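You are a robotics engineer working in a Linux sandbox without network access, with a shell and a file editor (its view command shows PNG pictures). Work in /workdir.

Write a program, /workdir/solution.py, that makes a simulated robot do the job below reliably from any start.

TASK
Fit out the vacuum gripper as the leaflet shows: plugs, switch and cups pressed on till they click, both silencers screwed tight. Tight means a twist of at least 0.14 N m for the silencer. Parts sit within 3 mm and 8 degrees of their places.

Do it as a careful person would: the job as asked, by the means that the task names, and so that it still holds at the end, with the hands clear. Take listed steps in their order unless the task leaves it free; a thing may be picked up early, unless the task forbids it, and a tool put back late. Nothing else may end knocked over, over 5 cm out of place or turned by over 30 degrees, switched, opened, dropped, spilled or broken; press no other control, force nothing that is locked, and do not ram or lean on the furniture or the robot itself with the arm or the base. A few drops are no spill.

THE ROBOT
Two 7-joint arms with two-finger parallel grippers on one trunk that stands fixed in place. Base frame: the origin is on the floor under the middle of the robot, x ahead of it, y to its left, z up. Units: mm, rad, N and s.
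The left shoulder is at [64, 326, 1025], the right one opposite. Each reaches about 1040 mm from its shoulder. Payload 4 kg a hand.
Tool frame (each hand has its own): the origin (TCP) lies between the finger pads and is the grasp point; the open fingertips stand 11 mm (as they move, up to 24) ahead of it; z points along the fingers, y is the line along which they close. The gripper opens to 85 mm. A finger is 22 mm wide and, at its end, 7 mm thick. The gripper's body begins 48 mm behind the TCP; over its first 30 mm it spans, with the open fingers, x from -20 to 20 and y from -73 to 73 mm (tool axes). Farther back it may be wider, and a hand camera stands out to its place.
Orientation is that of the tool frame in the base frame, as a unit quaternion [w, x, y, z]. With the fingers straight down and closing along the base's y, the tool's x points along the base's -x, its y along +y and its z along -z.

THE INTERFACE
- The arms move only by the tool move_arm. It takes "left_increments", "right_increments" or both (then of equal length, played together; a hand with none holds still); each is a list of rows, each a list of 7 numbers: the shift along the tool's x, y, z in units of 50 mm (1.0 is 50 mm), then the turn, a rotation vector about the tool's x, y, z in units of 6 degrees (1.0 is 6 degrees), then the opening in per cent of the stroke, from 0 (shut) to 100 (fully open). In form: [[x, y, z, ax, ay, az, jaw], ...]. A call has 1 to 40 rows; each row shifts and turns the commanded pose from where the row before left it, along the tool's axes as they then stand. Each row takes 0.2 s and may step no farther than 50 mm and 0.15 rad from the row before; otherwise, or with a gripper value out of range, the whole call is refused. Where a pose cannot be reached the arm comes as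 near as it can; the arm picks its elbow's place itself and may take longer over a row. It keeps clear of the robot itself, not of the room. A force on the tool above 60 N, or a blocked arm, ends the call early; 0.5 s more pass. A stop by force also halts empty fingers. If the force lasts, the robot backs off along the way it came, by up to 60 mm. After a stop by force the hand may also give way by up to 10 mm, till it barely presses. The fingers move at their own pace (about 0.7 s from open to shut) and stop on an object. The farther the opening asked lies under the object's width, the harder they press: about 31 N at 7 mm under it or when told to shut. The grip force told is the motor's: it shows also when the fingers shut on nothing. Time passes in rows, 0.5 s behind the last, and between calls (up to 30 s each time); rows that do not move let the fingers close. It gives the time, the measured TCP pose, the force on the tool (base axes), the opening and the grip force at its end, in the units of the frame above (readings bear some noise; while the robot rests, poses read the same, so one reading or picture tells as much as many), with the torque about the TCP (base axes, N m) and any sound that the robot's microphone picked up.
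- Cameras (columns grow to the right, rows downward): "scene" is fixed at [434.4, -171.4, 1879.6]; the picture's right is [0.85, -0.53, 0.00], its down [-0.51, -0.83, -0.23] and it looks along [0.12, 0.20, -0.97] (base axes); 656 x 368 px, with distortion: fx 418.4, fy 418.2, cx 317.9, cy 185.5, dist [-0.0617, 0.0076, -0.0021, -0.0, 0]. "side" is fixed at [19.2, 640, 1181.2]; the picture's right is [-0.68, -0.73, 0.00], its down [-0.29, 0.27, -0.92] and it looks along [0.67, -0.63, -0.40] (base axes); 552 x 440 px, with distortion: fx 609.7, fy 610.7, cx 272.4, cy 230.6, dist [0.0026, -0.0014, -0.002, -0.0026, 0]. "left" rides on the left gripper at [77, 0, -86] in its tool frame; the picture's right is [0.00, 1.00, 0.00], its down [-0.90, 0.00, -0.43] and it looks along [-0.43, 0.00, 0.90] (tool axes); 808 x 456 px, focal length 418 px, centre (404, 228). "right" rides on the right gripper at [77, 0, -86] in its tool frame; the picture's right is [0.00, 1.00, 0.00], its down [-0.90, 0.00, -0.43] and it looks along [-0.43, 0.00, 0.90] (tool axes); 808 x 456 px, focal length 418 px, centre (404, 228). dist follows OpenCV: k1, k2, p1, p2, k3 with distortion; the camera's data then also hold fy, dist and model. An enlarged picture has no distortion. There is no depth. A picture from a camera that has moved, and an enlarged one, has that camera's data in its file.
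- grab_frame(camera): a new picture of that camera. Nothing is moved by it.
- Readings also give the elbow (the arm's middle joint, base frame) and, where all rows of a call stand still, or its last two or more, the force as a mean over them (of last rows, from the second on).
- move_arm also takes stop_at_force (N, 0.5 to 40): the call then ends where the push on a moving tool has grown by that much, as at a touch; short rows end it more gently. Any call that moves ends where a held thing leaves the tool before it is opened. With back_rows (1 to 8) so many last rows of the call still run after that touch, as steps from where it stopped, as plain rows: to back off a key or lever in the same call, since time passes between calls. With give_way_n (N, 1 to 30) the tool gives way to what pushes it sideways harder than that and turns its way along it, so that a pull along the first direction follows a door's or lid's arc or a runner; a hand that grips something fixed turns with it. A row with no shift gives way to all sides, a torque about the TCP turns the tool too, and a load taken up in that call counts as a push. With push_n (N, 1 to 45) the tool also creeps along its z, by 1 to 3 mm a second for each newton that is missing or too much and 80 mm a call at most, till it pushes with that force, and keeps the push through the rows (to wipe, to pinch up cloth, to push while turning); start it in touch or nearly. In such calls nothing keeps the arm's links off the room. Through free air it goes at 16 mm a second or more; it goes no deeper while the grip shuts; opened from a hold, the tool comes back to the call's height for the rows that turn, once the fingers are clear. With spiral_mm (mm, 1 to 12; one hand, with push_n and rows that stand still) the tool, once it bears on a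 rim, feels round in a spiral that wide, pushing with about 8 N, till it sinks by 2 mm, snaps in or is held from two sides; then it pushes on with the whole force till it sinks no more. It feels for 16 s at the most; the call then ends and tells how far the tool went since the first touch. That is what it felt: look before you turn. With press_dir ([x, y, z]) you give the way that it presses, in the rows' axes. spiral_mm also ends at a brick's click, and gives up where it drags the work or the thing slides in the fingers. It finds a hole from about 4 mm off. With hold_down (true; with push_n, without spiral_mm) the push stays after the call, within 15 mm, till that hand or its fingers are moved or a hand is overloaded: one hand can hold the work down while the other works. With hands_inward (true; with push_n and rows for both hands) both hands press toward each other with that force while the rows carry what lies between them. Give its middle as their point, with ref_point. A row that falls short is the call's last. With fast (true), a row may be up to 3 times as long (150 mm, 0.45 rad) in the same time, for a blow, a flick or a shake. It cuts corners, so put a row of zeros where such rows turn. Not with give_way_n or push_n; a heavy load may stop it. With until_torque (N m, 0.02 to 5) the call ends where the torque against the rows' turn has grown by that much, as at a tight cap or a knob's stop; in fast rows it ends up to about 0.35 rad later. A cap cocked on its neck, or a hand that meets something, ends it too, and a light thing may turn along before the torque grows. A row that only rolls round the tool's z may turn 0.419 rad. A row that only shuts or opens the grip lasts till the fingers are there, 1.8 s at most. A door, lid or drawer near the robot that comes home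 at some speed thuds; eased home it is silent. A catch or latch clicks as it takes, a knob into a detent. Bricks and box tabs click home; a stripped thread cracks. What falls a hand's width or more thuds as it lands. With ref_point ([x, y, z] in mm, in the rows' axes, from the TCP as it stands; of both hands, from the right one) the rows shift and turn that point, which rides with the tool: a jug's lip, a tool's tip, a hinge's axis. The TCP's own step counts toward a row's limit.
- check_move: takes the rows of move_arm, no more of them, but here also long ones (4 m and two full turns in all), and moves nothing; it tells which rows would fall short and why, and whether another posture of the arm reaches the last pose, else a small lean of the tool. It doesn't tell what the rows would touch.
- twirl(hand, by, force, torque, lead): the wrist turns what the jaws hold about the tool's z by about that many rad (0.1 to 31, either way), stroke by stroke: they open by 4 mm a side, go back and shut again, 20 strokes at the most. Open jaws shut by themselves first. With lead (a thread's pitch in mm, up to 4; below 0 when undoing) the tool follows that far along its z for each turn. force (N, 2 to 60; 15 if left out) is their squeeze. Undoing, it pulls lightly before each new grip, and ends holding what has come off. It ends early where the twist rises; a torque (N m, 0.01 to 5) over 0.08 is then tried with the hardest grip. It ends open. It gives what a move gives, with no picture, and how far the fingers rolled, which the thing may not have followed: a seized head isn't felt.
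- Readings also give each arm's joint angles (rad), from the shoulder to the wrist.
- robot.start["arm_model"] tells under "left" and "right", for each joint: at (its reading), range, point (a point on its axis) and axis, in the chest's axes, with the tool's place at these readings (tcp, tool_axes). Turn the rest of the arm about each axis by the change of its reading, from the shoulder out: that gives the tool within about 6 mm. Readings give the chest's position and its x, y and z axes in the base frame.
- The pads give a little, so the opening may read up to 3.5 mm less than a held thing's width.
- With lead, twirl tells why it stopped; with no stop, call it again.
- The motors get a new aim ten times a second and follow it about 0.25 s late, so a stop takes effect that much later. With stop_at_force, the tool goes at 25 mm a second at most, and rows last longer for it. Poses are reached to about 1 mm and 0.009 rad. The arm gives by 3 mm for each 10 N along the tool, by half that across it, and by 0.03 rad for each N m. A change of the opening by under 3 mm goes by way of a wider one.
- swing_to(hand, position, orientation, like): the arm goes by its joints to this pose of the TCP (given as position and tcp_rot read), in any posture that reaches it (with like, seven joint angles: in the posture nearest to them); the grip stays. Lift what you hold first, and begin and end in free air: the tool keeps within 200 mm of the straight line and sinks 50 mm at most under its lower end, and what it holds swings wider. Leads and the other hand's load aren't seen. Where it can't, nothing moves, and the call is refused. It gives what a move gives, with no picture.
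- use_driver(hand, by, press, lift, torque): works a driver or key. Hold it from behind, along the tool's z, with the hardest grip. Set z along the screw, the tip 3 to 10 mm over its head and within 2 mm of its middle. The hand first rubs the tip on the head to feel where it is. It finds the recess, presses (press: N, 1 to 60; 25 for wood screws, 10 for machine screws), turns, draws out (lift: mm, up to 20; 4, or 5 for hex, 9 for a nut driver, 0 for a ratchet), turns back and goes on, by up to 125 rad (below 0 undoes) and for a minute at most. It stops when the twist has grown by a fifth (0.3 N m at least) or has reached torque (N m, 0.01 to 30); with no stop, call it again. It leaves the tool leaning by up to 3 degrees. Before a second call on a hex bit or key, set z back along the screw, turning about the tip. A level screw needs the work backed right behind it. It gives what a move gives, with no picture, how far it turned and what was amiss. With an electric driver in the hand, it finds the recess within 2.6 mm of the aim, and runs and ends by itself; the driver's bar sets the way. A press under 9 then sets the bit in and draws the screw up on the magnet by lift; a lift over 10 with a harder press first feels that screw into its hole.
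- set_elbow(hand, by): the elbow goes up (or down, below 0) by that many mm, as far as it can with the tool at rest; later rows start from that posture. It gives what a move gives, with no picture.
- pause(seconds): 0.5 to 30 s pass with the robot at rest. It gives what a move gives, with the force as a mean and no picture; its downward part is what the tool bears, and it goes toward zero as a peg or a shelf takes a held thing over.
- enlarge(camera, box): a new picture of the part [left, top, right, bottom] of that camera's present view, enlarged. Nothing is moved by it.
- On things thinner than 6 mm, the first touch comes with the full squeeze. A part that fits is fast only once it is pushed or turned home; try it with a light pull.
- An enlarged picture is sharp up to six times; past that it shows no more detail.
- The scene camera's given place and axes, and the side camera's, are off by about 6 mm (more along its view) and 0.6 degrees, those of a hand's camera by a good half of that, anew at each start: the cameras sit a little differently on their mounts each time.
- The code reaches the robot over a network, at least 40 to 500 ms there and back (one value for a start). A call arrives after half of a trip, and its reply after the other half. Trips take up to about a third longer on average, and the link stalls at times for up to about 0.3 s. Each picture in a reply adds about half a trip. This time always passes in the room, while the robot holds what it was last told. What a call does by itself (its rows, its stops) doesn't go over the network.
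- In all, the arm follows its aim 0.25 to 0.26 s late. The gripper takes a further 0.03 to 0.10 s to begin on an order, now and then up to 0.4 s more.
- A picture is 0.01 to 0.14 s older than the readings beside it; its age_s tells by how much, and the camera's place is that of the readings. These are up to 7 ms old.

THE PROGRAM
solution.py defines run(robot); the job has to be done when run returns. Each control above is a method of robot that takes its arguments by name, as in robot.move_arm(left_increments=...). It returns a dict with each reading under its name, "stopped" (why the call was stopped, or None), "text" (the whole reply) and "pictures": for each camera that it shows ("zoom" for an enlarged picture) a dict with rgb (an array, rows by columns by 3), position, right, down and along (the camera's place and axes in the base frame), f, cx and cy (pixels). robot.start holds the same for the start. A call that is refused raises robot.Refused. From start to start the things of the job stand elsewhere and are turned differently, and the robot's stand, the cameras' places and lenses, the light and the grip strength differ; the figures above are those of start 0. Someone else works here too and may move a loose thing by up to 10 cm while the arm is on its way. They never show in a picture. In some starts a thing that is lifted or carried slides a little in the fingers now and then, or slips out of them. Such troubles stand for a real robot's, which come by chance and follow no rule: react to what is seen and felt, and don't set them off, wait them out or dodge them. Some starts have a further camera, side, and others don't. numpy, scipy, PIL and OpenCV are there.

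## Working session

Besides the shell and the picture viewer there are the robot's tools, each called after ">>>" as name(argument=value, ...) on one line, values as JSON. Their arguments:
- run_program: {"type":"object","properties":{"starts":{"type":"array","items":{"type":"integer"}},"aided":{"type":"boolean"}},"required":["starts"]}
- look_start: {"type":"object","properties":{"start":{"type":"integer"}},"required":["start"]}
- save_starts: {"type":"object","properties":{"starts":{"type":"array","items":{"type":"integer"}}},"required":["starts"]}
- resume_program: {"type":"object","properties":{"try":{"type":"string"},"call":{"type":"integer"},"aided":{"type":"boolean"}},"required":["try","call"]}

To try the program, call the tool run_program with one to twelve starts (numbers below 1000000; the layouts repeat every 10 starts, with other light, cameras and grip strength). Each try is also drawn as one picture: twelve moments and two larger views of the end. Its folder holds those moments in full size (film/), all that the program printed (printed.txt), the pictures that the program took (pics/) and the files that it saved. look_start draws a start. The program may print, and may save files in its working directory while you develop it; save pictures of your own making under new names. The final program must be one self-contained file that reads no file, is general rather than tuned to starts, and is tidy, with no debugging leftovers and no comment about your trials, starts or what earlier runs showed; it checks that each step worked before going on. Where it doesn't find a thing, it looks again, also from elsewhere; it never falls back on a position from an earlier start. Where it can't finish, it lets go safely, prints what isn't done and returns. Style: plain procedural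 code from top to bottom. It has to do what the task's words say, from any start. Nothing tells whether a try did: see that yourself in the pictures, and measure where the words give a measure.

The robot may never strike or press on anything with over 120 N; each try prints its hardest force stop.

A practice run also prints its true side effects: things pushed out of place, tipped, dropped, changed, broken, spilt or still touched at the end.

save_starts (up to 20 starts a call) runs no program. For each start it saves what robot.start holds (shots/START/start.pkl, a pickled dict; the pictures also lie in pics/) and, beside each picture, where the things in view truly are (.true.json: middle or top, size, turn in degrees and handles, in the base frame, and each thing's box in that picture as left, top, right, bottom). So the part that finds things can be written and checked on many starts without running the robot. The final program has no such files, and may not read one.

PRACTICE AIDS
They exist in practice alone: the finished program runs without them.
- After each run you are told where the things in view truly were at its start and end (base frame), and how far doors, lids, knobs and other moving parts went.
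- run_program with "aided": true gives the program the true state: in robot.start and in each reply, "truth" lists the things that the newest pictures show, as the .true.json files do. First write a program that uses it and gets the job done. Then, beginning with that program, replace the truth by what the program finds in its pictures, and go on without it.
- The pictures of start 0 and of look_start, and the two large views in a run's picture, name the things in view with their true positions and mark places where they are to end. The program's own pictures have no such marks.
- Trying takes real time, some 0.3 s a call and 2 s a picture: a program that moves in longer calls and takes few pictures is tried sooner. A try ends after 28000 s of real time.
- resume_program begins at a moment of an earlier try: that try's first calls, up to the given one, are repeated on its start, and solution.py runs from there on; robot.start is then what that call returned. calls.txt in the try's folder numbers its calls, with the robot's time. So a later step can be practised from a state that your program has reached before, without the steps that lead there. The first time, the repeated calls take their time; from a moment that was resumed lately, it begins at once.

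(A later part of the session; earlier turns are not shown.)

>>> run_program(starts=[100,101,102,103,104,105,106,107,108,109,110,115], aided=true)

```text
start 100: the program ran to its end; ended at 2621 s after 932 calls; force stops 0; side effects: gripper spacer is still touched; picture: runs/019_start100/film.png
truly, at the start (base frame, mm): spacer sleeve middle [688.0, 297.0, 755.0], turned 65.0 degrees; spacer sleeve middle [630.0, 328.0, 755.0], turned 55.0 degrees; spacer sleeve middle [607.0, -173.0, 755.0], turned 137.0 degrees; spacer sleeve middle [516.0, 10.0, 755.0], turned -23.0 degrees; pump cartridge middle [581.0, 74.0, 766.0], turned 176.0 degrees; locating pin middle [848.0, 184.0, 763.0], turned 99.0 degrees; pump cartridge middle [588.0, 268.0, 766.0], turned 94.0 degrees; locating pin middle [593.0, 8.0, 763.0], turned -176.0 degrees; suction cup middle [579.0, 202.0, 757.0], turned 97.0 degrees; suction cup middle [533.0, 308.0, 757.0], turned -68.0 degrees; suction cup middle [554.0, -262.0, 757.0], turned -148.0 degrees; suction cup middle [697.0, -416.0, 757.0], turned -175.0 degrees; silencer middle [565.0, 129.0, 762.0], turned -55.0 degrees; blanking plug middle [927.0, -241.0, 755.0], turned -15.0 degrees; silencer middle [603.0, -119.0, 762.0], turned 178.0 degrees; blanking plug middle [568.0, -489.0, 755.0], turned 109.0 degrees
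truly, at the end (base frame, mm): spacer sleeve middle [772.0, 65.0, 805.0], turned 33.0 degrees; spacer sleeve middle [669.0, -136.0, 834.0], turned 10.0 degrees; spacer sleeve middle [771.0, -135.0, 805.0], turned 136.0 degrees; spacer sleeve middle [668.0, 64.0, 805.0], turned -22.0 degrees; pump cartridge middle [768.0, 10.0, 816.0], turned 176.0 degrees; locating pin middle [720.0, -139.0, 813.0], turned 85.0 degrees; pump cartridge middle [768.0, -50.0, 816.0], turned 149.0 degrees; locating pin middle [720.0, 68.0, 813.0], turned -161.0 degrees; suction cup middle [579.0, 202.0, 757.0], turned 97.0 degrees; suction cup middle [533.0, 308.0, 757.0], turned -68.0 degrees; suction cup middle [554.0, -262.0, 757.0], turned -148.0 degrees; suction cup middle [697.0, -416.0, 757.0], turned -175.0 degrees; silencer middle [768.0, -50.0, 826.0], turned -85.0 degrees; blanking plug middle [670.0, -85.0, 807.0], turned -15.0 degrees; silencer middle [768.0, 10.0, 826.0], turned -167.0 degrees; blanking plug middle [718.0, 10.0, 807.0], turned -179.0 degrees
to_seat"] and mount(hand, seat, depth):
                           ~~~~~^^^^^^^^^^^^^^^^^^^
  File "solution.py", line 1686, in mount
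    access, home = seat_held(hand, seat, depth)
                   ~~~~~~~~~^^^^^^^^^^^^^^^^^^^
  File "solution.py", line 1667, in seat_held
    home, height = press_home(hand, p, R, depth)
                   ~~~~~~~~~~^^^^^^^^^^^^^^^^^^^
  File "solution.py", line 1881, in g
    r = f(*a, **k)
  File "solution.py", line 1638, in press_home
    height = press_down(hand, p, depth, part["press"])
  File "solution.py", line 1624, in press_down
    nudge(hand, np.r_[push[:2] / 10 * (np.linalg.norm(push[:2]) > 2), -1.2])
    ~~~~~^^^^^^^^^^^^^^^^^^^^^^^^^^^^^^^^^^^^^^^^^^^^^^^^^^^^^^^^^^^^^^^^^^^
  File "solution.py", line 349, in nudge
    return move(hand, STATE["aim"][hand][0] + shift, **options)
  File "solution.py", line 345, in move
    return play(hand, rows_to(hand, p, STATE["aim"][hand][1] if R is None else R, step) + [row(hand)], **options)
  File "solution.py", line 322, in play
    reply = call("move_arm", **{hand + "_increments": rows[first:first + 40]}, **options)
  File "solution.py", line 1845, in call
    if STATE['readings']['t'] - STATE['robot'].start['t'] + 0.3 * STATE.get('n', 0) * (STATE['robot'].start['t'] == 0) > CAP[0]: raise Capped('time cap')
                                                                                                                                 ^^^^^^^^^^^^^^^^^^^^^^^^
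<run_path>.Capped: time cap

cpu 265 calls 932 views 111 t 2621 {'PLAN call': 22, 'STAGE': 4, 'FORGET': 1, 'FAILED': 2, '>> things': 3, 'home False': 1}

start 101: the program ran to its end; ended at 1645 s after 473 calls; force stops 0; side effects: none; picture: runs/019_start101/film.png
truly, at the start (base frame, mm): spacer sleeve middle [713.0, -454.0, 755.0], turned -177.0 degrees; spacer sleeve middle [732.0, -172.0, 755.0], turned 10.0 degrees; spacer sleeve middle [202.0, -604.0, 755.0], turned -165.0 degrees; spacer sleeve middle [212.0, -753.0, 755.0], turned -21.0 degrees; pump cartridge middle [757.0, -375.0, 766.0], turned -174.0 degrees; locating pin middle [411.0, -370.0, 763.0], turned -120.0 degrees; pump cartridge middle [642.0, -539.0, 766.0], turned 45.0 degrees; locating pin middle [544.0, -213.0, 763.0], turned 142.0 degrees; suction cup middle [377.0, -432.0, 757.0], turned 138.0 degrees; suction cup middle [616.0, -176.0, 757.0], turned -50.0 degrees; suction cup middle [333.0, -499.0, 757.0], turned -12.0 degrees; suction cup middle [311.0, -410.0, 757.0], turned 16.0 degrees; silencer middle [801.0, -314.0, 762.0], turned -1.0 degrees; blanking plug middle [145.0, -678.0, 755.0], turned 37.0 degrees; silencer middle [251.0, -458.0, 762.0], turned 112.0 degrees; blanking plug middle [439.0, -774.0, 755.0], turned -63.0 degrees
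truly, at the end (base frame, mm): spacer sleeve middle [713.0, -454.0, 755.0], turned -177.0 degrees; spacer sleeve middle [732.0, -172.0, 755.0], turned 10.0 degrees; spacer sleeve middle [202.0, -604.0, 755.0], turned -165.0 degrees; spacer sleeve middle [212.0, -753.0, 755.0], turned -21.0 degrees; pump cartridge middle [757.0, -375.0, 766.0], turned -174.0 degrees; locating pin middle [599.0, -428.0, 829.0], turned 113.0 degrees; pump cartridge middle [642.0, -539.0, 766.0], turned 45.0 degrees; locating pin middle [553.0, -412.0, 796.0], turned 148.0 degrees; suction cup middle [377.0, -432.0, 757.0], turned 138.0 degrees; suction cup middle [616.0, -176.0, 757.0], turned -50.0 degrees; suction cup middle [333.0, -499.0, 757.0], turned -12.0 degrees; suction cup middle [311.0, -410.0, 757.0], turned 16.0 degrees; silencer middle [801.0, -314.0, 762.0], turned -1.0 degrees; blanking plug middle [550.0, -465.0, 807.0], turned 114.0 degrees; silencer middle [251.0, -458.0, 762.0], turned 112.0 degrees; blanking plug middle [449.0, -499.0, 807.0], turned -48.0 degrees
Not done: pin, pin, cartridge, cartridge, silencer, silencer, sleeve, sleeve, sleeve, sleeve, cup, cup, cup, cup
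cpu 532 calls 473 views 107 t 1645 {'PLAN call': 10, 'STAGE': 1, 'FORGET': 3, 'FAILED': 7, '>> things': 11, 'spiral_mm': 1, 'home False': 1}

start 102: the program did not end by itself; ended at 129 s after 51 calls; force stops 0; side effects: none; picture: runs/019_start102/film.png
truly, at the start (base frame, mm): spacer sleeve middle [773.0, 308.0, 755.0], turned 21.0 degrees; spacer sleeve middle [542.0, 278.0, 755.0], turned 0.0 degrees; spacer sleeve middle [578.0, -294.0, 755.0], turned 124.0 degrees; spacer sleeve middle [664.0, -442.0, 755.0], turned -94.0 degrees; pump cartridge middle [758.0, 190.0, 772.0], turned -134.0 degrees; locating pin middle [519.0, -12.0, 763.0], turned 87.0 degrees; pump cartridge middle [616.0, 344.0, 766.0], turned 85.0 degrees; locating pin middle [601.0, 264.0, 763.0], turned 90.0 degrees; suction cup middle [605.0, 57.0, 757.0], turned 75.0 degrees; suction cup middle [620.0, -65.0, 757.0], turned -116.0 degrees; suction cup middle [720.0, -415.0, 757.0], turned 77.0 degrees; suction cup middle [542.0, -177.0, 757.0], turned 38.0 degrees; silencer middle [539.0, 70.0, 762.0], turned 49.0 degrees; blanking plug middle [629.0, 8.0, 755.0], turned 95.0 degrees; silencer middle [805.0, -366.0, 762.0], turned 57.0 degrees; blanking plug middle [612.0, -379.0, 755.0], turned 6.0 degrees
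truly, at the end (base frame, mm): spacer sleeve middle [773.0, 308.0, 755.0], turned 21.0 degrees; spacer sleeve middle [542.0, 278.0, 755.0], turned 0.0 degrees; spacer sleeve middle [578.0, -294.0, 755.0], turned 124.0 degrees; spacer sleeve middle [664.0, -442.0, 755.0], turned -94.0 degrees; pump cartridge middle [758.0, 190.0, 772.0], turned -134.0 degrees; locating pin middle [519.0, -12.0, 763.0], turned 87.0 degrees; pump cartridge middle [616.0, 344.0, 766.0], turned 85.0 degrees; locating pin middle [601.0, 264.0, 763.0], turned 90.0 degrees; suction cup middle [605.0, 57.0, 757.0], turned 75.0 degrees; suction cup middle [620.0, -65.0, 757.0], turned -116.0 degrees; suction cup middle [720.0, -415.0, 757.0], turned 77.0 degrees; suction cup middle [542.0, -177.0, 757.0], turned 38.0 degrees; silencer middle [539.0, 70.0, 762.0], turned 49.0 degrees; blanking plug middle [629.0, 8.0, 755.0], turned 95.0 degrees; silencer middle [805.0, -366.0, 762.0], turned 57.0 degrees; blanking plug middle [612.0, -379.0, 755.0], turned 6.0 degrees

start 103: the program ran to its end; ended at 2616 s after 955 calls; force stops 0; side effects: none; picture: runs/019_start103/film.png
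truly, at the start (base frame, mm): spacer sleeve middle [595.0, 175.0, 755.0], turned -68.0 degrees; spacer sleeve middle [807.0, 174.0, 755.0], turned -21.0 degrees; spacer sleeve middle [597.0, -133.0, 755.0], turned 159.0 degrees; spacer sleeve middle [530.0, -263.0, 755.0], turned -131.0 degrees; pump cartridge middle [537.0, 21.0, 766.0], turned -179.0 degrees; locating pin middle [558.0, -67.0, 763.0], turned -145.0 degrees; pump cartridge middle [602.0, 97.0, 766.0], turned -7.0 degrees; locating pin middle [642.0, 273.0, 763.0], turned -173.0 degrees; suction cup middle [567.0, -202.0, 757.0], turned 108.0 degrees; suction cup middle [589.0, 43.0, 757.0], turned 125.0 degrees; suction cup middle [820.0, -405.0, 757.0], turned 147.0 degrees; suction cup middle [554.0, -320.0, 757.0], turned -154.0 degrees; silencer middle [545.0, 210.0, 762.0], turned -105.0 degrees; blanking plug middle [662.0, -462.0, 755.0], turned -70.0 degrees; silencer middle [571.0, -513.0, 762.0], turned -107.0 degrees; blanking plug middle [570.0, -416.0, 755.0], turned 80.0 degrees
truly, at the end (base frame, mm): spacer sleeve middle [668.0, 15.0, 805.0], turned -84.0 degrees; spacer sleeve middle [772.0, 15.0, 805.0], turned -34.0 degrees; spacer sleeve middle [772.0, -185.0, 805.0], turned 160.0 degrees; spacer sleeve middle [668.0, -185.0, 805.0], turned -134.0 degrees; pump cartridge middle [768.0, -100.0, 816.0], turned 166.0 degrees; locating pin middle [720.0, 19.0, 813.0], turned -139.0 degrees; pump cartridge middle [768.0, -40.0, 816.0], turned -37.0 degrees; locating pin middle [759.0, -270.0, 746.0], turned 70.0 degrees; suction cup middle [567.0, -202.0, 757.0], turned 108.0 degrees; suction cup middle [589.0, 43.0, 757.0], turned 125.0 degrees; suction cup middle [820.0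, -405.0, 757.0], turned 147.0 degrees; suction cup middle [554.0, -320.0, 757.0], turned -154.0 degrees; silencer middle [768.0, -40.0, 826.0], turned -133.0 degrees; blanking plug middle [670.0, -135.0, 807.0], turned -100.0 degrees; silencer middle [768.0, -100.0, 826.0], turned 103.0 degrees; blanking plug middle [718.0, -40.0, 807.0], turned 155.0 degrees
Traceback (most recent call last):
  File "solution.py", line 1929, in run
    _run(robot)
    ~~~~^^^^^^^
  File "solution.py", line 1825, in run
    work(steps)
    ~~~~^^^^^^^
  File "solution.py", line 1814, in work
    thing = fit_part(kind, np.array(seat, float), mouth - seat[2])
  File "solution.py", line 1920, in fit_part
    snapshot(); return _fit_part(*a)
                       ~~~~~~~~~^^^^
  File "solution.py", line 1719, in fit_part
    if plan["to_seat"] and mount(hand, seat, depth):
                           ~~~~~^^^^^^^^^^^^^^^^^^^
  File "solution.py", line 1695, in mount
    rise = height_in_seat(hand, kind, seat, depth)
  File "solution.py", line 1881, in g
    r = f(*a, **k)
  File "solution.py", line 1650, in height_in_seat
    view = take_view(hand, seat + 20 * UP, 120)
  File "solution.py", line 610, in take_view
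    return make_view(call("enlarge", camera=hand, box=box)["pictures"]["zoom"], hand)
                     ~~~~^^^^^^^^^^^^^^^^^^^^^^^^^^^^^^^^^
  File "solution.py", line 1845, in call
    if STATE['readings']['t'] - STATE['robot'].start['t'] + 0.3 * STATE.get('n', 0) * (STATE['robot'].start['t'] == 0) > CAP[0]: raise Capped('time cap')
                                                                                                                                 ^^^^^^^^^^^^^^^^^^^^^^^^
<run_path>.Capped: time cap

cpu 276 calls 954 views 98 t 2616 {'PLAN call': 15, '>> things': 2, 'spiral_mm': 1, 'home False': 8}

start 104: the simulator could not run this start; take another

start 105: the simulator could not run this start; take another

start 106: the simulator could not run this start; take another

start 107: the simulator could not run this start; take another

start 108: the program ran to its end; ended at 2300 s after 937 calls; force stops 0; side effects: none; picture: runs/019_start108/film.png
truly, at the start (base frame, mm): spacer sleeve middle [542.0, -270.0, 755.0], turned 15.0 degrees; spacer sleeve middle [618.0, -549.0, 755.0], turned 33.0 degrees; spacer sleeve middle [132.0, -655.0, 755.0], turned 143.0 degrees; spacer sleeve middle [398.0, -803.0, 755.0], turned 55.0 degrees; pump cartridge middle [409.0, -480.0, 766.0], turned 76.0 degrees; locating pin middle [634.0, -305.0, 763.0], turned -143.0 degrees; pump cartridge middle [557.0, -422.0, 772.0], turned 75.0 degrees; locating pin middle [332.0, -608.0, 763.0], turned -150.0 degrees; suction cup middle [344.0, -491.0, 757.0], turned 98.0 degrees; suction cup middle [722.0, -368.0, 757.0], turned -99.0 degrees; suction cup middle [253.0, -643.0, 757.0], turned -70.0 degrees; suction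 cup middle [200.0, -765.0, 757.0], turned 137.0 degrees; silencer middle [439.0, -377.0, 762.0], turned -172.0 degrees; blanking plug middle [317.0, -891.0, 755.0], turned 87.0 degrees; silencer middle [135.0, -908.0, 762.0], turned -150.0 degrees; blanking plug middle [264.0, -722.0, 761.0], turned -171.0 degrees
truly, at the end (base frame, mm): spacer sleeve middle [483.0, -532.0, 805.0], turned -15.0 degrees; spacer sleeve middle [556.0, -606.0, 805.0], turned 49.0 degrees; spacer sleeve middle [341.0, -674.0, 805.0], turned 171.0 degrees; spacer sleeve middle [415.0, -747.0, 805.0], turned 114.0 degrees; pump cartridge middle [515.0, -642.0, 816.0], turned 76.0 degrees; locating pin middle [375.0, -713.0, 813.0], turned -113.0 degrees; pump cartridge middle [473.0, -685.0, 816.0], turned 45.0 degrees; locating pin middle [522.0, -566.0, 813.0], turned -135.0 degrees; suction cup middle [556.0, -606.0, 837.0], turned 98.0 degrees; suction cup middle [483.0, -532.0, 837.0], turned -39.0 degrees; suction cup middle [415.0, -747.0, 837.0], turned -56.0 degrees; suction cup middle [342.0, -674.0, 837.0], turned 167.0 degrees; silencer middle [515.0, -642.0, 826.0], turned 173.0 degrees; blanking plug middle [479.0, -607.0, 807.0], turned 116.0 degrees; silencer middle [472.0, -684.0, 826.0], turned -105.0 degrees; blanking plug middle [378.0, -640.0, 807.0], turned -155.0 degrees
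Done.
cpu 139 calls 937 views 103 t 2300 {'PLAN call': 19, 'STAGE': 1, 'FAILED': 1, '>> things': 2, 'spiral_mm': 2, 'home False': 3}

start 109: the program ran to its end; ended at 2639 s after 880 calls; force stops 0; side effects: none; picture: runs/019_start109/film.png
truly, at the start (base frame, mm): spacer sleeve middle [649.0, -611.0, 755.0], turned -99.0 degrees; spacer sleeve middle [743.0, -194.0, 755.0], turned 33.0 degrees; spacer sleeve middle [341.0, -475.0, 755.0], turned 142.0 degrees; spacer sleeve middle [358.0, -853.0, 755.0], turned 7.0 degrees; pump cartridge middle [857.0, -303.0, 766.0], turned 76.0 degrees; locating pin middle [550.0, -370.0, 763.0], turned 102.0 degrees; pump cartridge middle [782.0, -401.0, 766.0], turned 78.0 degrees; locating pin middle [581.0, -345.0, 763.0], turned 44.0 degrees; suction cup middle [653.0, -198.0, 757.0], turned -80.0 degrees; suction cup middle [442.0, -445.0, 757.0], turned -116.0 degrees; suction cup middle [395.0, -505.0, 757.0], turned -58.0 degrees; suction cup middle [478.0, -345.0, 757.0], turned -10.0 degrees; silencer middle [666.0, -123.0, 762.0], turned -55.0 degrees; blanking plug middle [475.0, -692.0, 755.0], turned 164.0 degrees; silencer middle [311.0, -586.0, 762.0], turned -117.0 degrees; blanking plug middle [624.0, -405.0, 755.0], turned -88.0 degrees
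truly, at the end (base frame, mm): spacer sleeve middle [663.0, -500.0, 805.0], turned -69.0 degrees; spacer sleeve middle [589.0, -426.0, 805.0], turned 107.0 degrees; spacer sleeve middle [521.0, -641.0, 805.0], turned 142.0 degrees; spacer sleeve middle [358.0, -853.0, 755.0], turned 7.0 degrees; locating pin middle [628.0, -460.0, 813.0], turned 88.0 degrees; pump cartridge middle [620.0, -536.0, 816.0], turned 64.0 degrees; locating pin middle [482.0, -607.0, 813.0], turned 14.0 degrees; suction cup middle [653.0, -198.0, 757.0], turned -80.0 degrees; suction cup middle [442.0, -445.0, 757.0], turned -116.0 degrees; suction cup middle [395.0, -505.0, 757.0], turned -58.0 degrees; suction cup middle [478.0, -345.0, 757.0], turned -10.0 degrees; silencer middle [578.0, -578.0, 826.0], turned -175.0 degrees; blanking plug middle [585.0, -501.0, 807.0], turned 32.0 degrees; silencer middle [621.0, -536.0, 826.0], turned -87.0 degrees; blanking plug middle [484.0, -534.0, 807.0], turned -163.0 degrees; vacuum switch middle [531.0, -493.0, 810.0], turned -135.0 degrees
Traceback (most recent call last):
  File "solution.py", line 1929, in run
    _run(robot)
    ~~~~^^^^^^^
  File "solution.py", line 1825, in run
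    work(steps)
    ~~~~^^^^^^^
  File "solution.py", line 1814, in work
    thing = fit_part(kind, np.array(seat, float), mouth - seat[2])
  File "solution.py", line 1920, in fit_part
    snapshot(); return _fit_part(*a)
                       ~~~~~~~~~^^^^
  File "solution.py", line 1717, in fit_part
    elif pick(plan):
         ~~~~^^^^^^
  File "solution.py", line 1881, in g
    r = f(*a, **k)
  File "solution.py", line 1464, in pick
    if abs(set_jaw(hand, 0) - grip["width"]) > 3.5:
           ~~~~~~~^^^^^^^^^
  File "solution.py", line 379, in set_jaw
    play(hand, [row(hand)])
    ~~~~^^^^^^^^^^^^^^^^^^^
  File "solution.py", line 322, in play
    reply = call("move_arm", **{hand + "_increments": rows[first:first + 40]}, **options)
  File "solution.py", line 1845, in call
    if STATE['readings']['t'] - STATE['robot'].start['t'] + 0.3 * STATE.get('n', 0) * (STATE['robot'].start['t'] == 0) > CAP[0]: raise Capped('time cap')
                                                                                                                                 ^^^^^^^^^^^^^^^^^^^^^^^^
<run_path>.Capped: time cap

cpu 232 calls 880 views 131 t 2639 {'PLAN call': 19, 'STAGE': 2, 'FORGET': 1, 'FAILED': 2, '>> things': 7, 'spiral_mm': 1, 'home False': 6}

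start 110: the program ran to its end; ended at 1129 s after 380 calls; force stops 0; side effects: none; picture: runs/019_start110/film.png
truly, at the start (base frame, mm): spacer sleeve middle [688.0, 297.0, 755.0], turned 65.0 degrees; spacer sleeve middle [630.0, 328.0, 755.0], turned 55.0 degrees; spacer sleeve middle [607.0, -173.0, 755.0], turned 137.0 degrees; spacer sleeve middle [516.0, 10.0, 755.0], turned -23.0 degrees; pump cartridge middle [581.0, 74.0, 766.0], turned 176.0 degrees; locating pin middle [848.0, 184.0, 763.0], turned 99.0 degrees; pump cartridge middle [588.0, 268.0, 766.0], turned 94.0 degrees; locating pin middle [593.0, 8.0, 763.0], turned -176.0 degrees; suction cup middle [579.0, 202.0, 757.0], turned 97.0 degrees; suction cup middle [533.0, 308.0, 757.0], turned -68.0 degrees; suction cup middle [554.0, -262.0, 757.0], turned -148.0 degrees; suction cup middle [697.0, -416.0, 757.0], turned -175.0 degrees; silencer middle [565.0, 129.0, 762.0], turned -55.0 degrees; blanking plug middle [927.0, -241.0, 755.0], turned -15.0 degrees; silencer middle [603.0, -119.0, 762.0], turned 178.0 degrees; blanking plug middle [568.0, -489.0, 755.0], turned 109.0 degrees
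truly, at the end (base frame, mm): spacer sleeve middle [688.0, 297.0, 755.0], turned 65.0 degrees; spacer sleeve middle [630.0, 328.0, 755.0], turned 55.0 degrees; spacer sleeve middle [607.0, -173.0, 755.0], turned 137.0 degrees; spacer sleeve middle [516.0, 10.0, 755.0], turned -23.0 degrees; pump cartridge middle [581.0, 74.0, 766.0], turned 176.0 degrees; locating pin middle [848.0, 184.0, 763.0], turned 99.0 degrees; pump cartridge middle [588.0, 268.0, 766.0], turned 94.0 degrees; locating pin middle [593.0, 8.0, 763.0], turned -176.0 degrees; suction cup middle [579.0, 202.0, 757.0], turned 97.0 degrees; suction cup middle [533.0, 308.0, 757.0], turned -68.0 degrees; suction cup middle [554.0, -262.0, 757.0], turned -148.0 degrees; suction cup middle [697.0, -416.0, 757.0], turned -175.0 degrees; silencer middle [565.0, 129.0, 762.0], turned -55.0 degrees; blanking plug middle [718.0, 10.0, 807.0], turned 90.0 degrees; silencer middle [603.0, -119.0, 762.0], turned 178.0 degrees; blanking plug middle [670.0, -85.0, 807.0], turned -161.0 degrees
Not done: switch, pin, pin, cartridge, cartridge, silencer, silencer, sleeve, sleeve, sleeve, sleeve, cup, cup, cup, cup
cpu 256 calls 378 views 72 t 1129 {'PLAN call': 9, 'STAGE': 3, 'FORGET': 1, 'FAILED': 1, '>> things': 5, 'home False': 3}

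start 115: the simulator could not run this start; take another
```

```bash
cd /workdir; cat w/h2.txt; ls runs/019_start102; cat runs/019_start102/printed.txt | head; tail -3 runs/019_start102/calls.txt; free -g | head -2; grep '>>' runs/019_start108/trace.txt | grep -v 'found True\|>> shift' | sed 's/array//g' | cut -c1-200
```

```text
36s [('lea', [-162.0, 185.0, -50.0], 0.56), ('plu', [415.0, 96.0, -50.0], 0.57), ('plu', [326.0, 107.0, -50.0], 0.57), ('pin', [-322.0, 112.0, -50.0], 0.75), ('pin', [81.0, -102.0, -50.0], 0.63), ('sil', [265.0, -138.0, -50.0], 0.45)] {'switch': 1, 'cup': 1}
31s [('lea', [-162.0, 185.0, -50.0], 0.74), ('plu', [326.0, 107.0, -50.0], 0.57), ('pin', [-322.0, 112.0, -50.0], 0.76), ('pin', [81.0, -102.0, -50.0], 0.63), ('plu', [417.0, 96.0, -50.0], 0.52), ('sil', [265.0, -138.0, -50.0], 0.45)] {'switch': 1, 'sleeve': 1, 'cup': 1}
calls.txt
film
film.png
pics
printed.txt
solution.py
49 128.2 s swing_to
50 129.2 s pause
51 129.3 s grab_frame
               total        used        free      shared  buff/cache   available
Mem:               3           0           3           0           0           3
>> things 10 views; missing {} lea[-35 154]:0.95 lef[-232  -34]:0.83 rig[149 -31]:0.70 cup[ 141 -136]:0.92 cup[265 -88]:0.89 cup[ -31 -179]:0.87 cup[-385    0]:0.81 plu[189 -73]:0.76 car[ -84 -141]:0.
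>> PLAN call 35 plug [ 50. -50.   2.] ('plug', ([189., -73., -44.]), 'right', (0, 0), ([ 0. ,  0. , 41.4]), 'c1.3', 'seat')
>> hold score 0.60  before TRUE-EST [-0.  -1.4  0.3] tilt 0 d [-0.  -0.2 -0. ] turn [0. 0. 0.] TRUE-EST [ 0.2 -1.3  0.3] tilt 0
>> home True depth 12 off [-0.1  0.   0.1] ['snap']
>> rise 0.0 score 0.86 TRUE-EST [ 0.1 -1.  -0.1] tilt 0
>> PLAN call 65 plug [-45.  -2.   2.] ('plug', ([271.,  85., -50.]), 'right', (0, 0), ([ 0. ,  0. , 41.4]), 'c1.3', 'seat')
>> hold score 0.59  before TRUE-EST [ 0.  -0.2 -0. ] tilt 1 d [-0.1  0.2  0. ] turn [0. 0. 0.] TRUE-EST [-0.2 -0.2 -0. ] tilt 1
>> home True depth 12 off [ 0.6 -0.5 -0. ] ['snap']
>> rise 0.5 score 0.87 TRUE-EST [ 0.4 -0.9 -0.1] tilt 0
>> PLAN call 102 switch [-12. -46.   0.] ('switch', ([231., -28., -36.]), 'right', (3, -45), ([15.1,  0. , 32.5]), 'c7.1', 'STAGE [320.   0. -50.]')
>> hold score 0.70  before  d [ 1.   0.3 -1. ] turn [-0.  0. -0.] 
>> PLAN call 122 switch [-12. -46.   0.] ('switch', ([320.,  -0., -50.]), 'right', (2, 0), ([ 0. ,  0. , 38.9]), 'c0.4', 'seat')
>> hold score 0.59  before  d [ 0.6  0.1 -1.2] turn [0.  1.4 0. ] 
>> home True depth 12 off [-0.8 -0.8  2.4] ['snap']
>> rise 1.5 score 0.74 
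>> PLAN call 148 pin [-104.    0.    0.] ('pin', ([  60., -105.,  -50.]), 'right', (0, 0), ([ 0. ,  0. , 44.5]), 'c1.0', 'seat')
>> hold score 0.50  before TRUE-EST [ 0.7 -1.   0. ] tilt 0 d [-0.8 -0.1  0. ] turn [0. 0. 0.] TRUE-EST [ 0.6 -0.2 -0. ] tilt 0
>> home True depth 16 off [-0.  -0.2 -0.1] []
>> rise -0.5 score 0.57 TRUE-EST [-0.  -1.6 -0.1] tilt 0
>> PLAN call 182 pin [104.   0.   0.] ('pin', ([-367., -106.,  -50.]), 'right', (0, 0), ([ 0. ,  0. , 44.5]), 'c1.4', 'seat')
>> hold score 0.43  before TRUE-EST [ 0.2 -0.1 -0.5] tilt 0 d [ 0.2 -0.2  0. ] turn [0. 0. 0.] TRUE-EST [ 0.4 -0.3 -0.5] tilt 0
>> home True depth 16 off [0.5 0.  0.1] []
>> rise -0.5 score 0.51 TRUE-EST [-0.1 -1.4 -0.1] tilt 0
>> PLAN call 215 cartridge [-45.  48.   0.] ('cartridge', ([ -84., -141.,  -50.]), 'right', (0, 0), ([ 0. ,  0. , 55.5]), 'c1.0', 'seat')
>> hold score 0.65  before TRUE-EST [ 0.3 -1.5 -0.4] tilt 1 d [-3.2 -0.1 -0.1] turn [ 0.  -4.6  0. ] TRUE-EST [ 0.  -0.4 -0.5] tilt 1
>> hold score 0.65  before TRUE-EST [-0.   0.5  0. ] tilt 5 d [0.5 0.1 0. ] turn [ 0. -0.  0.] TRUE-EST [ 0. -0.  0.] tilt 5
>> home True depth 26 off [ 0.4 -0.8  0.3] []
>> rise -1.0 score 0.74 TRUE-EST [-0.4 -0.7 -0.1] tilt 0
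>> PLAN call 270 cartridge [15. 48.  0.] ('cartridge', ([-231.,  -78.,  -44.]), 'right', (0, 0), ([ 0. ,  0. , 55.5]), 'c1.0', 'seat')
>> hold score 0.64  before TRUE-EST [-0.  -0.3 -0. ] tilt 1 d [-3.  -0.1  0.6] turn [ 0.  -4.5  0. ] TRUE-EST [0.1 0.7 0.7] tilt 1
>> hold score 0.63  before TRUE-EST [0.4 1.  0.4] tilt 4 d [0.3 0.  0. ] turn [ 0. -0.  0.] TRUE-EST [0.4 0.7 0.4] tilt 4
>> home True depth 26 off [ 0.5 -1.6 -1. ] []
>> rise 0.0 score 0.75 TRUE-EST [-0.3  0.  -0.1] tilt 0
>> PLAN call 327 silencer [-45.   48.   18.5] ('silencer', ([-179., -193.,  -50.]), 'right', (0, 0), ([ 0. ,  0. , 43.8]), 'c0.1', 'seat')
>> found False silencer [-179.  -193.2  -50. ] score 0.01 sight 1.00 TRUE-EST [-9.1 48.1 -0.1] tilt 0
>> PICK FAILED
>> things 7 views; missing {} lea[-35 154]:0.95 lef[-232  -34]:0.83 rig[149 -31]:0.70 cup[ -31 -179]:0.87 cup[-385    0]:0.84 cup[265 -88]:0.80 cup[ 141 -137]:0.72 sle[151  80]:0.85 sil[-188 -144]:0.8
>> PLAN call 353 silencer [-45.   48.   18.5] ('silencer', ([-188., -144.,  -50.]), 'right', (0, 0), ([ 0. ,  0. , 43.8]), 'c0.0', 'seat')
>> hold score 0.73  before TRUE-EST [ 0.7 -0.5 -0.2] tilt 0 d [0.1 0.1 0. ] turn [0. 0. 0.] TRUE-EST [ 0.7 -0.6 -0.2] tilt 0
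>> home True depth 7.5 off [0.1 0.4 0.5] []
>> rise 0.5 score 0.77 TRUE-EST [-0.4 -0.7  0.4] tilt 0
>> STROKES call 382 ('right', (0, 0), ([ 0. ,  0. , 43.8]), (3.665191429188092))
>> rise -4.5 score 0.78 TRUE-EST [-0.4 -0.7 -4.6] tilt 0
>> SCREWED True [-45.  48.  14.]
>> PLAN call 429 silencer [15.  48.  18.5] ('silencer', ([412., -32., -50.]), 'right', (0, 0), ([ 0. ,  0. , 43.8]), 'c0.1', 'seat')
>> hold score 0.68  before TRUE-EST [-0.2 -1.   0.1] tilt 0 d [-0.2 -0.3  0. ] turn [0. 0. 0.] TRUE-EST [ 0.1 -0.8  0.1] tilt 0
>> home True depth 7.5 off [ 0.  -0.4  0.5] []
>> rise 0.0 score 0.83 TRUE-EST [-0.3 -1.4  0.4] tilt 0
>> STROKES call 457 ('right', (0, 0), ([ 0. ,  0. , 43.8]), (3.665191429188092))
>> rise -4.5 score 0.80 TRUE-EST [-0.3 -1.4 -4.6] tilt 0
>> SCREWED True [15. 48. 14.]
>> PLAN call 504 sleeve [-100.   52.    0.] ('sleeve', ([-183.,   55.,  -50.]), 'right', (0, 0), ([ 0. ,  0. , 30.3]), 'c0.3', 'seat')
>> hold score 0.63  before TRUE-EST [ 1.3 -0.4 -0.2] tilt 0 d [ 0.8  0.3 -1.5] turn [0.  3.6 0. ] TRUE-EST [ 1.  -0.6 -1.7] tilt 0
>> home True depth 42 off [-0.9  1.7  1.7] []
>> rise -0.5 score 0.69 TRUE-EST [ 0.2 -1.2 -0.1] tilt 0
>> PLAN call 560 sleeve [100.  52.   0.] ('sleeve', ([151.,  80., -50.]), 'right', (0, 0), ([ 0. ,  0. , 30.3]), 'c0.3', 'seat')
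>> hold score 0.64  before TRUE-EST [-0.  -1.4  0.3] tilt 0 d [ 1.1 -0.3 -0.8] turn [0.  4.7 0. ] TRUE-EST [ 0.3 -1.3 -0.4] tilt 0
>> hold score 0.65  before TRUE-EST [-0.1 -1.2 -0.4] tilt 5 d [ 0.1  0.1 -0. ] turn [0. 0. 0.] TRUE-EST [-0.2 -1.3 -0.4] tilt 5
>> home False depth 42 off [-0.3  1.8 23.7] []
>> hold score 0.61 {'height_known': True} before TRUE-EST [ 0.4 -1.3 -0.8] tilt 4 d [-0.  0.  0.] turn [0. 0. 0.] TRUE-EST [ 0.3 -1.3 -0.8] tilt 4
>> home True depth 42 off [-0.1  1.4  0.7] []
>> rise -1.5 score 0.72 TRUE-EST [-0.4 -1.1 -0.1] tilt 0
>> PLAN call 644 sleeve [-100.  -52.    0.] ('sleeve', ([-327., -196.,  -50.]), 'right', (0, 0), ([ 0. ,  0. , 30.3]), 'c0.1', 'seat')
>> hold score 0.63  before TRUE-EST [-0.3 -1.2 -0.5] tilt 0 d [ 1.2 -0.1 -0.6] turn [0.  4.5 0. ] TRUE-EST [-0.2 -1.1 -1. ] tilt 0
>> hold score 0.60  before TRUE-EST [ 0.6 -1.  -0.4] tilt 4 d [ 0.7  0.1 -0.1] turn [ 0. -0.  0.] TRUE-EST [ 0.7 -1.7 -0.4] tilt 4
>> home False depth 42 off [-0.4  1.2 25.4] []
>> hold score 0.35 {'height_known': True} before TRUE-EST [ 0.7 -1.5 -1. ] tilt 4 d [ 1.9 -0.2 -0.2] turn [ 0. -0.  0.] TRUE-EST [ 1.4 -3.2 -1. ] tilt 4
>> home False depth 42 off [-1.1  2.6 21.8] []
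>> hold score 0.62 {'height_known': True} before TRUE-EST [ 0.8 -3.3 -1. ] tilt 4 d [-2.   0.2  0.2] turn [0. 0. 0.] TRUE-EST [ 0.1 -1.5 -1. ] tilt 4
>> home True depth 42 off [-0.   0.8  0.7] []
>> rise 0.0 score 0.80 TRUE-EST [-0.5 -1.2 -0.1] tilt 0
>> PLAN call 758 sleeve [100. -52.   0.] ('sleeve', ([ 235., -214.,  -50.]), 'right', (0, 0), ([ 0. ,  0. , 30.3]), 'c0.1', 'seat')
>> hold score 0.61  before TRUE-EST [-0.1 -1.3  0.2] tilt 0 d [ 1.1 -0.3 -0.7] turn [0.  4.8 0. ] TRUE-EST [ 0.2 -1.2 -0.4] tilt 0
>> hold score 0.49  before TRUE-EST [ 0.5 -1.4 -0.4] tilt 5 d [-1.8  0.1 -0.9] turn [ 0.  -7.9  0. ] TRUE-EST [ 0.4 -1.7 -1.3] tilt 5
>> hold score 0.52  before TRUE-EST [ 0.1 -2.  -1.6] tilt 3 d [-0.1  0.1 -0. ] turn [ 0. -0.  0.] TRUE-EST [ 0.  -1.9 -1.6] tilt 3
>> home True depth 42 off [0.1 0.6 1.8] []
>> rise 0.0 score 0.75 TRUE-EST [ 0.4 -1.  -0.1] tilt 0
>> PLAN call 816 cup [-100.   52.   30.] ('cup', ([ -31., -179.,  -50.]), 'right', (0, 0), ([ 0.,  0., 40.]), 'c0.0', 'seat')
>> hold score 0.81  before TRUE-EST [-0.1 -1.3 -0.3] tilt 0 d [ 0.2 -0.1  0. ] turn [0. 0. 0.] TRUE-EST [ 0.  -1.4 -0.3] tilt 0
>> home True depth 12 off [0.8 1.3 0.1] ['snap']
>> rise -1.5 score 0.86 TRUE-EST [ 0.2 -1.2 -0.1] tilt 0
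>> PLAN call 846 cup [100.  52.  30.] ('cup', ([ 141., -137.,  -50.]), 'right', (0, 0), ([ 0.,  0., 40.]), 'c0.0', 'seat')
>> hold score 0.80  before TRUE-EST [ 0.8 -0.6 -0.3] tilt 1 d [-0.1  0.   0. ] turn [ 0. -0.  0.] TRUE-EST [ 0.7 -0.5 -0.3] tilt 1
>> home True depth 12 off [-0.4  1.4  0.3] ['snap']
>> rise -2.0 score 0.67 TRUE-EST [-0.4 -1.1 -0.1] tilt 0
>> PLAN call 870 cup [-100.  -52.   30.] ('cup', ([-385.,    0.,  -50.]), 'right', (0, -10), ([ 5.6,  0. , 42.5]), 'c1.1', 'seat')
>> hold score 0.83  before TRUE-EST [ 0.4 -1.2 -0.1] tilt 0 d [ 0.5  0.1 -0.1] turn [ 0. -0.  0.] TRUE-EST [ 0.4 -1.6 -0.1] tilt 0
>> home True depth 12 off [-0.1  0.1  0.4] ['snap']
>> rise 0.0 score 0.88 TRUE-EST [-0.5 -1.2 -0.1] tilt 0
>> PLAN call 899 cup [100. -52.  30.] ('cup', ([265., -88., -50.]), 'right', (0, 0), ([ 0.,  0., 40.]), 'c0.0', 'seat')
>> hold score 0.80  before TRUE-EST [-0.2 -0.6  0.1] tilt 0 d [ 0.1 -0.1 -0. ] turn [ 0. -0.  0.] TRUE-EST [-0.1 -0.6  0.1] tilt 0
>> home True depth 12 off [ 0.1 -0.4 -0.2] ['snap']
>> rise 0.5 score 0.86 TRUE-EST [-0.4 -0.3 -0.1] tilt 0
```

```bash
cd /workdir && ls runs | grep 019; cat > w/key.sh <<'E'
#!/bin/bash
# key events of a run, compact
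grep -n '>>\|Error\|refused' /workdir/runs/$1/trace.txt | grep -v 'found True\|>> shift' | sed 's/array//g; s/TRUE-EST/T/g; s/  */ /g; s/\[ /[/g; s/hold score/hold/; s/>> //' | cut -c1-${2:-170}
E
chmod +x w/key.sh; w/key.sh 019_start101 330
```

```text
019_start100
019_start101
019_start102
019_start103
019_start104
019_start105
019_start106
019_start107
019_start108
019_start109
019_start110
019_start115
33:things 10 views; missing {} lea[-55 179]:0.99 lef[-235 -39]:0.90 rig[234 -40]:0.78 cup[85 -210]:0.95 cup[132 -132]:0.90 cup[54 -148]:0.90 cup[-296 -160]:0.86 plu[252 137]:0.84 plu[393 -138]:0.83 car[-57 115]:0.80 car[-255 81]:0.79 swi[450 30]:0.70 sle[-381 -81]:0.94 sle[-168 106]:0.90 sle[398 -38]:0.90 sle[299 -150]:0.88 sil[
49:things 17 views; missing {} lea[-55 179]:0.99 lef[-235 -39]:0.90 rig[234 -40]:0.78 cup[85 -210]:0.95 cup[53 -148]:0.91 cup[132 -132]:0.87 plu[252 137]:0.86 cup[-296 -160]:0.85 car[-57 115]:0.82 plu[392 -138]:0.81 car[-255 81]:0.80 swi[450 29]:0.75 sle[-381 -81]:0.92 sle[398 -38]:0.92 sle[-168 105]:0.88 sle[299 -150]:0.88 sil[
50:PLAN call 56 plug [50. -50. 2.] ('plug', ([252., 137., -50.]), 'right', (0, 0), ([0. , 0. , 41.4]), 'c1.3', 'seat')
66:hold 0.66 before T [0.3 -0.1 0.7] tilt 1 d [-0.4 0.3 -0. ] turn [0. 0. 0.] T [-0.1 0.2 0.7] tilt 1
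71:home True depth 12 off [0.1 -0.4 0.1] ['snap']
76:rise 0.5 score 0.81 T [-0.2 -0.1 0.2] tilt 0
78:PLAN call 80 plug [-45. -2. 2.] ('plug', ([392., -138., -50.]), 'right', (0, -34), ([19.7, 0. , 39.9]), 'c5.2', 'seat')
93:hold 0.72 before T [-1.3 1.1 -0.4] tilt 0 d [-0.6 0.6 0.4] turn [0. 0. 0.] T [-2.3 1. -0.4] tilt 0
108:home True depth 12 off [1.6 -0.5 -0. ] ['snap']
115:rise 1.0 score 0.85 T [-0.6 -0.6 0.2] tilt 0
117:PLAN call 115 switch [-12. -46. 0.] ('switch', ([450., 29., -50.]), 'right', (2, 0), ([0. , 0. , 38.9]), 'c0.6', 'seat')
133:hold 0.48 before d [-0.9 0. 0. ] turn [-0. 0. -0.] 
145:home True depth 12 off [1.1 -0.9 0.9] ['snap']
152:rise 2.0 score 0.75 
154:PLAN call 148 pin [-104. 0. 0.] ('pin', ([-14., -168., -50.]), 'right', (0, 0), ([0. , 0. , 44.5]), 'c1.1', 'seat')
169:hold 0.44 before T [0.2 0.6 -0.1] tilt 0 d [8.1 0.2 3.9] turn [0. 16.5 0. ] T [0.8 -0.8 4.8] tilt 0
174:hold 0.34 before T [-0.9 0.2 5.5] tilt 16 d [-18. 0.2 16.1] turn [0. -42. 0.] T [-4.4 5.8 21.6] tilt 16
179:hold 0.51 before T [1.4 -8.9 20.9] tilt 26 d [-3.6 -0.2 10.9] turn [0. 1.6 0. ] T [1.7 -9.6 32.3] tilt 26
182:FORGET pin
196:things 6 views; missing {} lea[-55 179]:0.99 lef[-235 -39]:0.90 rig[234 -40]:0.78 cup[-296 -160]:0.88 cup[54 -148]:0.87 cup[132 -132]:0.75 car[-255 81]:0.75 car[-57 115]:0.74 cup[85 -210]:0.63 sle[398 -38]:0.89 sle[-168 106]:0.88 sle[299 -150]:0.87 sil[-329 68]:0.79 sle[-381 -81]:0.76 sil[161 -219]:0.64 pin[-219 -184]:0.67 p
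197:PLAN call 194 pin [-104. 0. 0.] ('pin', ([-219., -184., -50.]), 'right', (0, 0), ([0. , 0. , 44.5]), 'c1.1', 'seat')
212:hold 0.40 before T [-0.9 1.1 -11.3] tilt 2 d [8.7 0.1 -2. ] turn [0. 18.3 0. ] T [-0.3 -0.2 -12.1] tilt 2
215:TRAVEL FAILED
216:FORGET pin
230:things 6 views; missing {} lea[-55 179]:0.99 lef[-235 -39]:0.90 rig[234 -40]:0.78 cup[53 -148]:0.88 cup[-296 -160]:0.87 car[-255 81]:0.77 cup[132 -132]:0.74 car[-58 115]:0.73 cup[85 -210]:0.66 sle[-168 105]:0.92 sle[398 -38]:0.88 sle[299 -151]:0.88 sil[-329 68]:0.78 sle[-381 -81]:0.75 sil[161 -219]:0.63 pin[233 104]L:0.71 pi
245:things 13 views; missing {} lea[-55 179]:0.99 lef[-235 -39]:0.90 rig[234 -40]:0.78 cup[53 -148]:0.89 cup[-296 -160]:0.89 cup[132 -132]:0.82 car[-57 115]:0.81 car[-255 81]:0.77 cup[85 -210]:0.66 sle[-168 106]:0.92 sle[398 -38]:0.91 sle[-381 -81]:0.89 sle[299 -151]:0.87 sil[-330 68]:0.86 sil[162 -218]:0.79 pin[234 105]L:0.66 p
246:PLAN call 251 pin [-104. 0. 0.] ('pin', ([-50., 69., -0.]), 'right', (0, 0), ([-8. , 0. , 44.5]), 'c1.8', 'seat')
250:found False pin [-49.5 68.8 -0. ] score 0.19 sight 1.00 T [-59. -67.9 -0.8] tilt 90
251:PICK FAILED
264:things 7 views; missing {} lea[-55 179]:0.99 lef[-235 -39]:0.90 rig[234 -40]:0.78 cup[-296 -160]:0.88 cup[53 -149]:0.84 cup[132 -132]:0.83 car[-255 81]:0.79 car[-57 115]:0.76 cup[85 -210]:0.65 sle[398 -38]:0.94 sle[-168 105]:0.90 sle[299 -150]:0.90 sil[-330 68]:0.86 sle[-381 -81]:0.80 sil[161 -219]:0.69 pin[233 104]L:0.64 pi
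279:things 14 views; missing {} lea[-55 179]:0.99 lef[-235 -39]:0.90 rig[234 -40]:0.78 cup[132 -132]:0.87 cup[-296 -160]:0.87 cup[54 -148]:0.85 car[-57 115]:0.84 car[-255 81]:0.80 cup[85 -210]:0.65 sle[397 -38]:0.92 sle[-168 105]:0.91 sil[-329 68]:0.90 sle[-381 -81]:0.90 sle[299 -150]:0.88 sil[162 -218]:0.78 pin[235 100]L:0.65 p
280:PLAN call 294 pin [-104. 0. 0.] ('pin', ([235., 100., -45.]), 'right', (0, 52), ([-14.9, 0. , 38.4]), 'c7.3', 'STAGE [340. 100. -50.]')
295:hold 0.50 before T [-0.1 0. 1.3] tilt 1 d [0.3 -0.1 0.4] turn [0. 0. 0.] T [-0.3 -0.5 1.3] tilt 1
300:PLAN call 313 pin [-104. 0. 0.] ('pin', ([340., 100., -50.]), 'right', (0, 0), ([0. , 0. , 44.5]), 'c1.0', 'seat')
314:hold 0.38 before T [0.3 -0.6 0.5] tilt 0 d [-0.6 0.7 -0. ] turn [0. 0. 0.] T [-0.6 -0.4 0.5] tilt 0
322:home False depth 16 off [-0.2 0.5 27.6] []
329:hold 0.32 {'height_known': True} before T [-1.4 -0.1 12.1] tilt 0 d [-8.3 0.1 0. ] turn [0. -0. 0.] T [-5.7 7.1 12.1] tilt 0
350:home True depth 16 off [2.1 -1.1 4.5] []
357:rise None score 0.18 T [-2.4 5.9 16.2] tilt 0
371:things 6 views; missing {} lea[-55 179]:0.99 lef[-235 -39]:0.90 rig[234 -40]:0.78 cup[-296 -160]:0.85 cup[53 -148]:0.85 cup[132 -132]:0.84 car[-255 81]:0.78 car[-57 115]:0.75 cup[85 -210]:0.64 sle[-168 105]:0.91 sle[398 -38]:0.90 sle[299 -151]:0.88 sil[-330 68]:0.87 sle[-381 -81]:0.79 sil[162 -219]:0.67 pin[258 -90]L:0.52 pi
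386:things 13 views; missing {} lea[-55 179]:0.99 lef[-235 -39]:0.90 rig[234 -40]:0.78 cup[-296 -160]:0.87 cup[132 -132]:0.86 cup[53 -148]:0.86 car[-255 81]:0.79 car[-57 115]:0.78 cup[85 -210]:0.64 sle[398 -38]:0.93 sle[-381 -81]:0.90 sil[-330 68]:0.89 sle[-168 105]:0.89 sle[299 -150]:0.88 sil[162 -219]:0.79 pin[-60 -87]L:0.43 p
387:PLAN call 405 pin [-104. 0. 0.] ('pin', ([-100., 68., -0.]), 'right', (0, 0), ([-4. , 0. , 44.5]), 'c1.6', 'seat')
403:TRAVEL FAILED
406:TRAVEL FAILED
409:TRAVEL FAILED
412:TRAVEL FAILED
415:TRAVEL FAILED
421:FORGET pin
434:things 6 views; missing {} lea[-55 179]:0.99 lef[-235 -39]:0.90 rig[234 -40]:0.78 cup[-296 -160]:0.85 cup[53 -148]:0.83 cup[132 -132]:0.80 car[-57 115]:0.78 car[-255 81]:0.78 cup[85 -210]:0.65 sle[-168 105]:0.91 sle[398 -38]:0.91 sle[299 -151]:0.89 sil[-330 69]:0.85 sle[-381 -81]:0.77 sil[162 -219]:0.66 pin[215 -91]L:0.50 pi
449:things 13 views; missing {} lea[-55 179]:0.99 lef[-235 -39]:0.90 rig[234 -40]:0.78 cup[132 -132]:0.87 cup[53 -148]:0.87 cup[-296 -160]:0.87 car[-57 115]:0.83 car[-256 81]:0.81 cup[85 -210]:0.65 sle[398 -38]:0.91 sle[-381 -81]:0.90 sil[-330 68]:0.88 sle[-168 105]:0.88 sle[299 -150]:0.87 sil[162 -218]:0.76 pin[-94 -86]L:0.45 p
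450:PLAN call 472 pin [-104. 0. 0.] None
```

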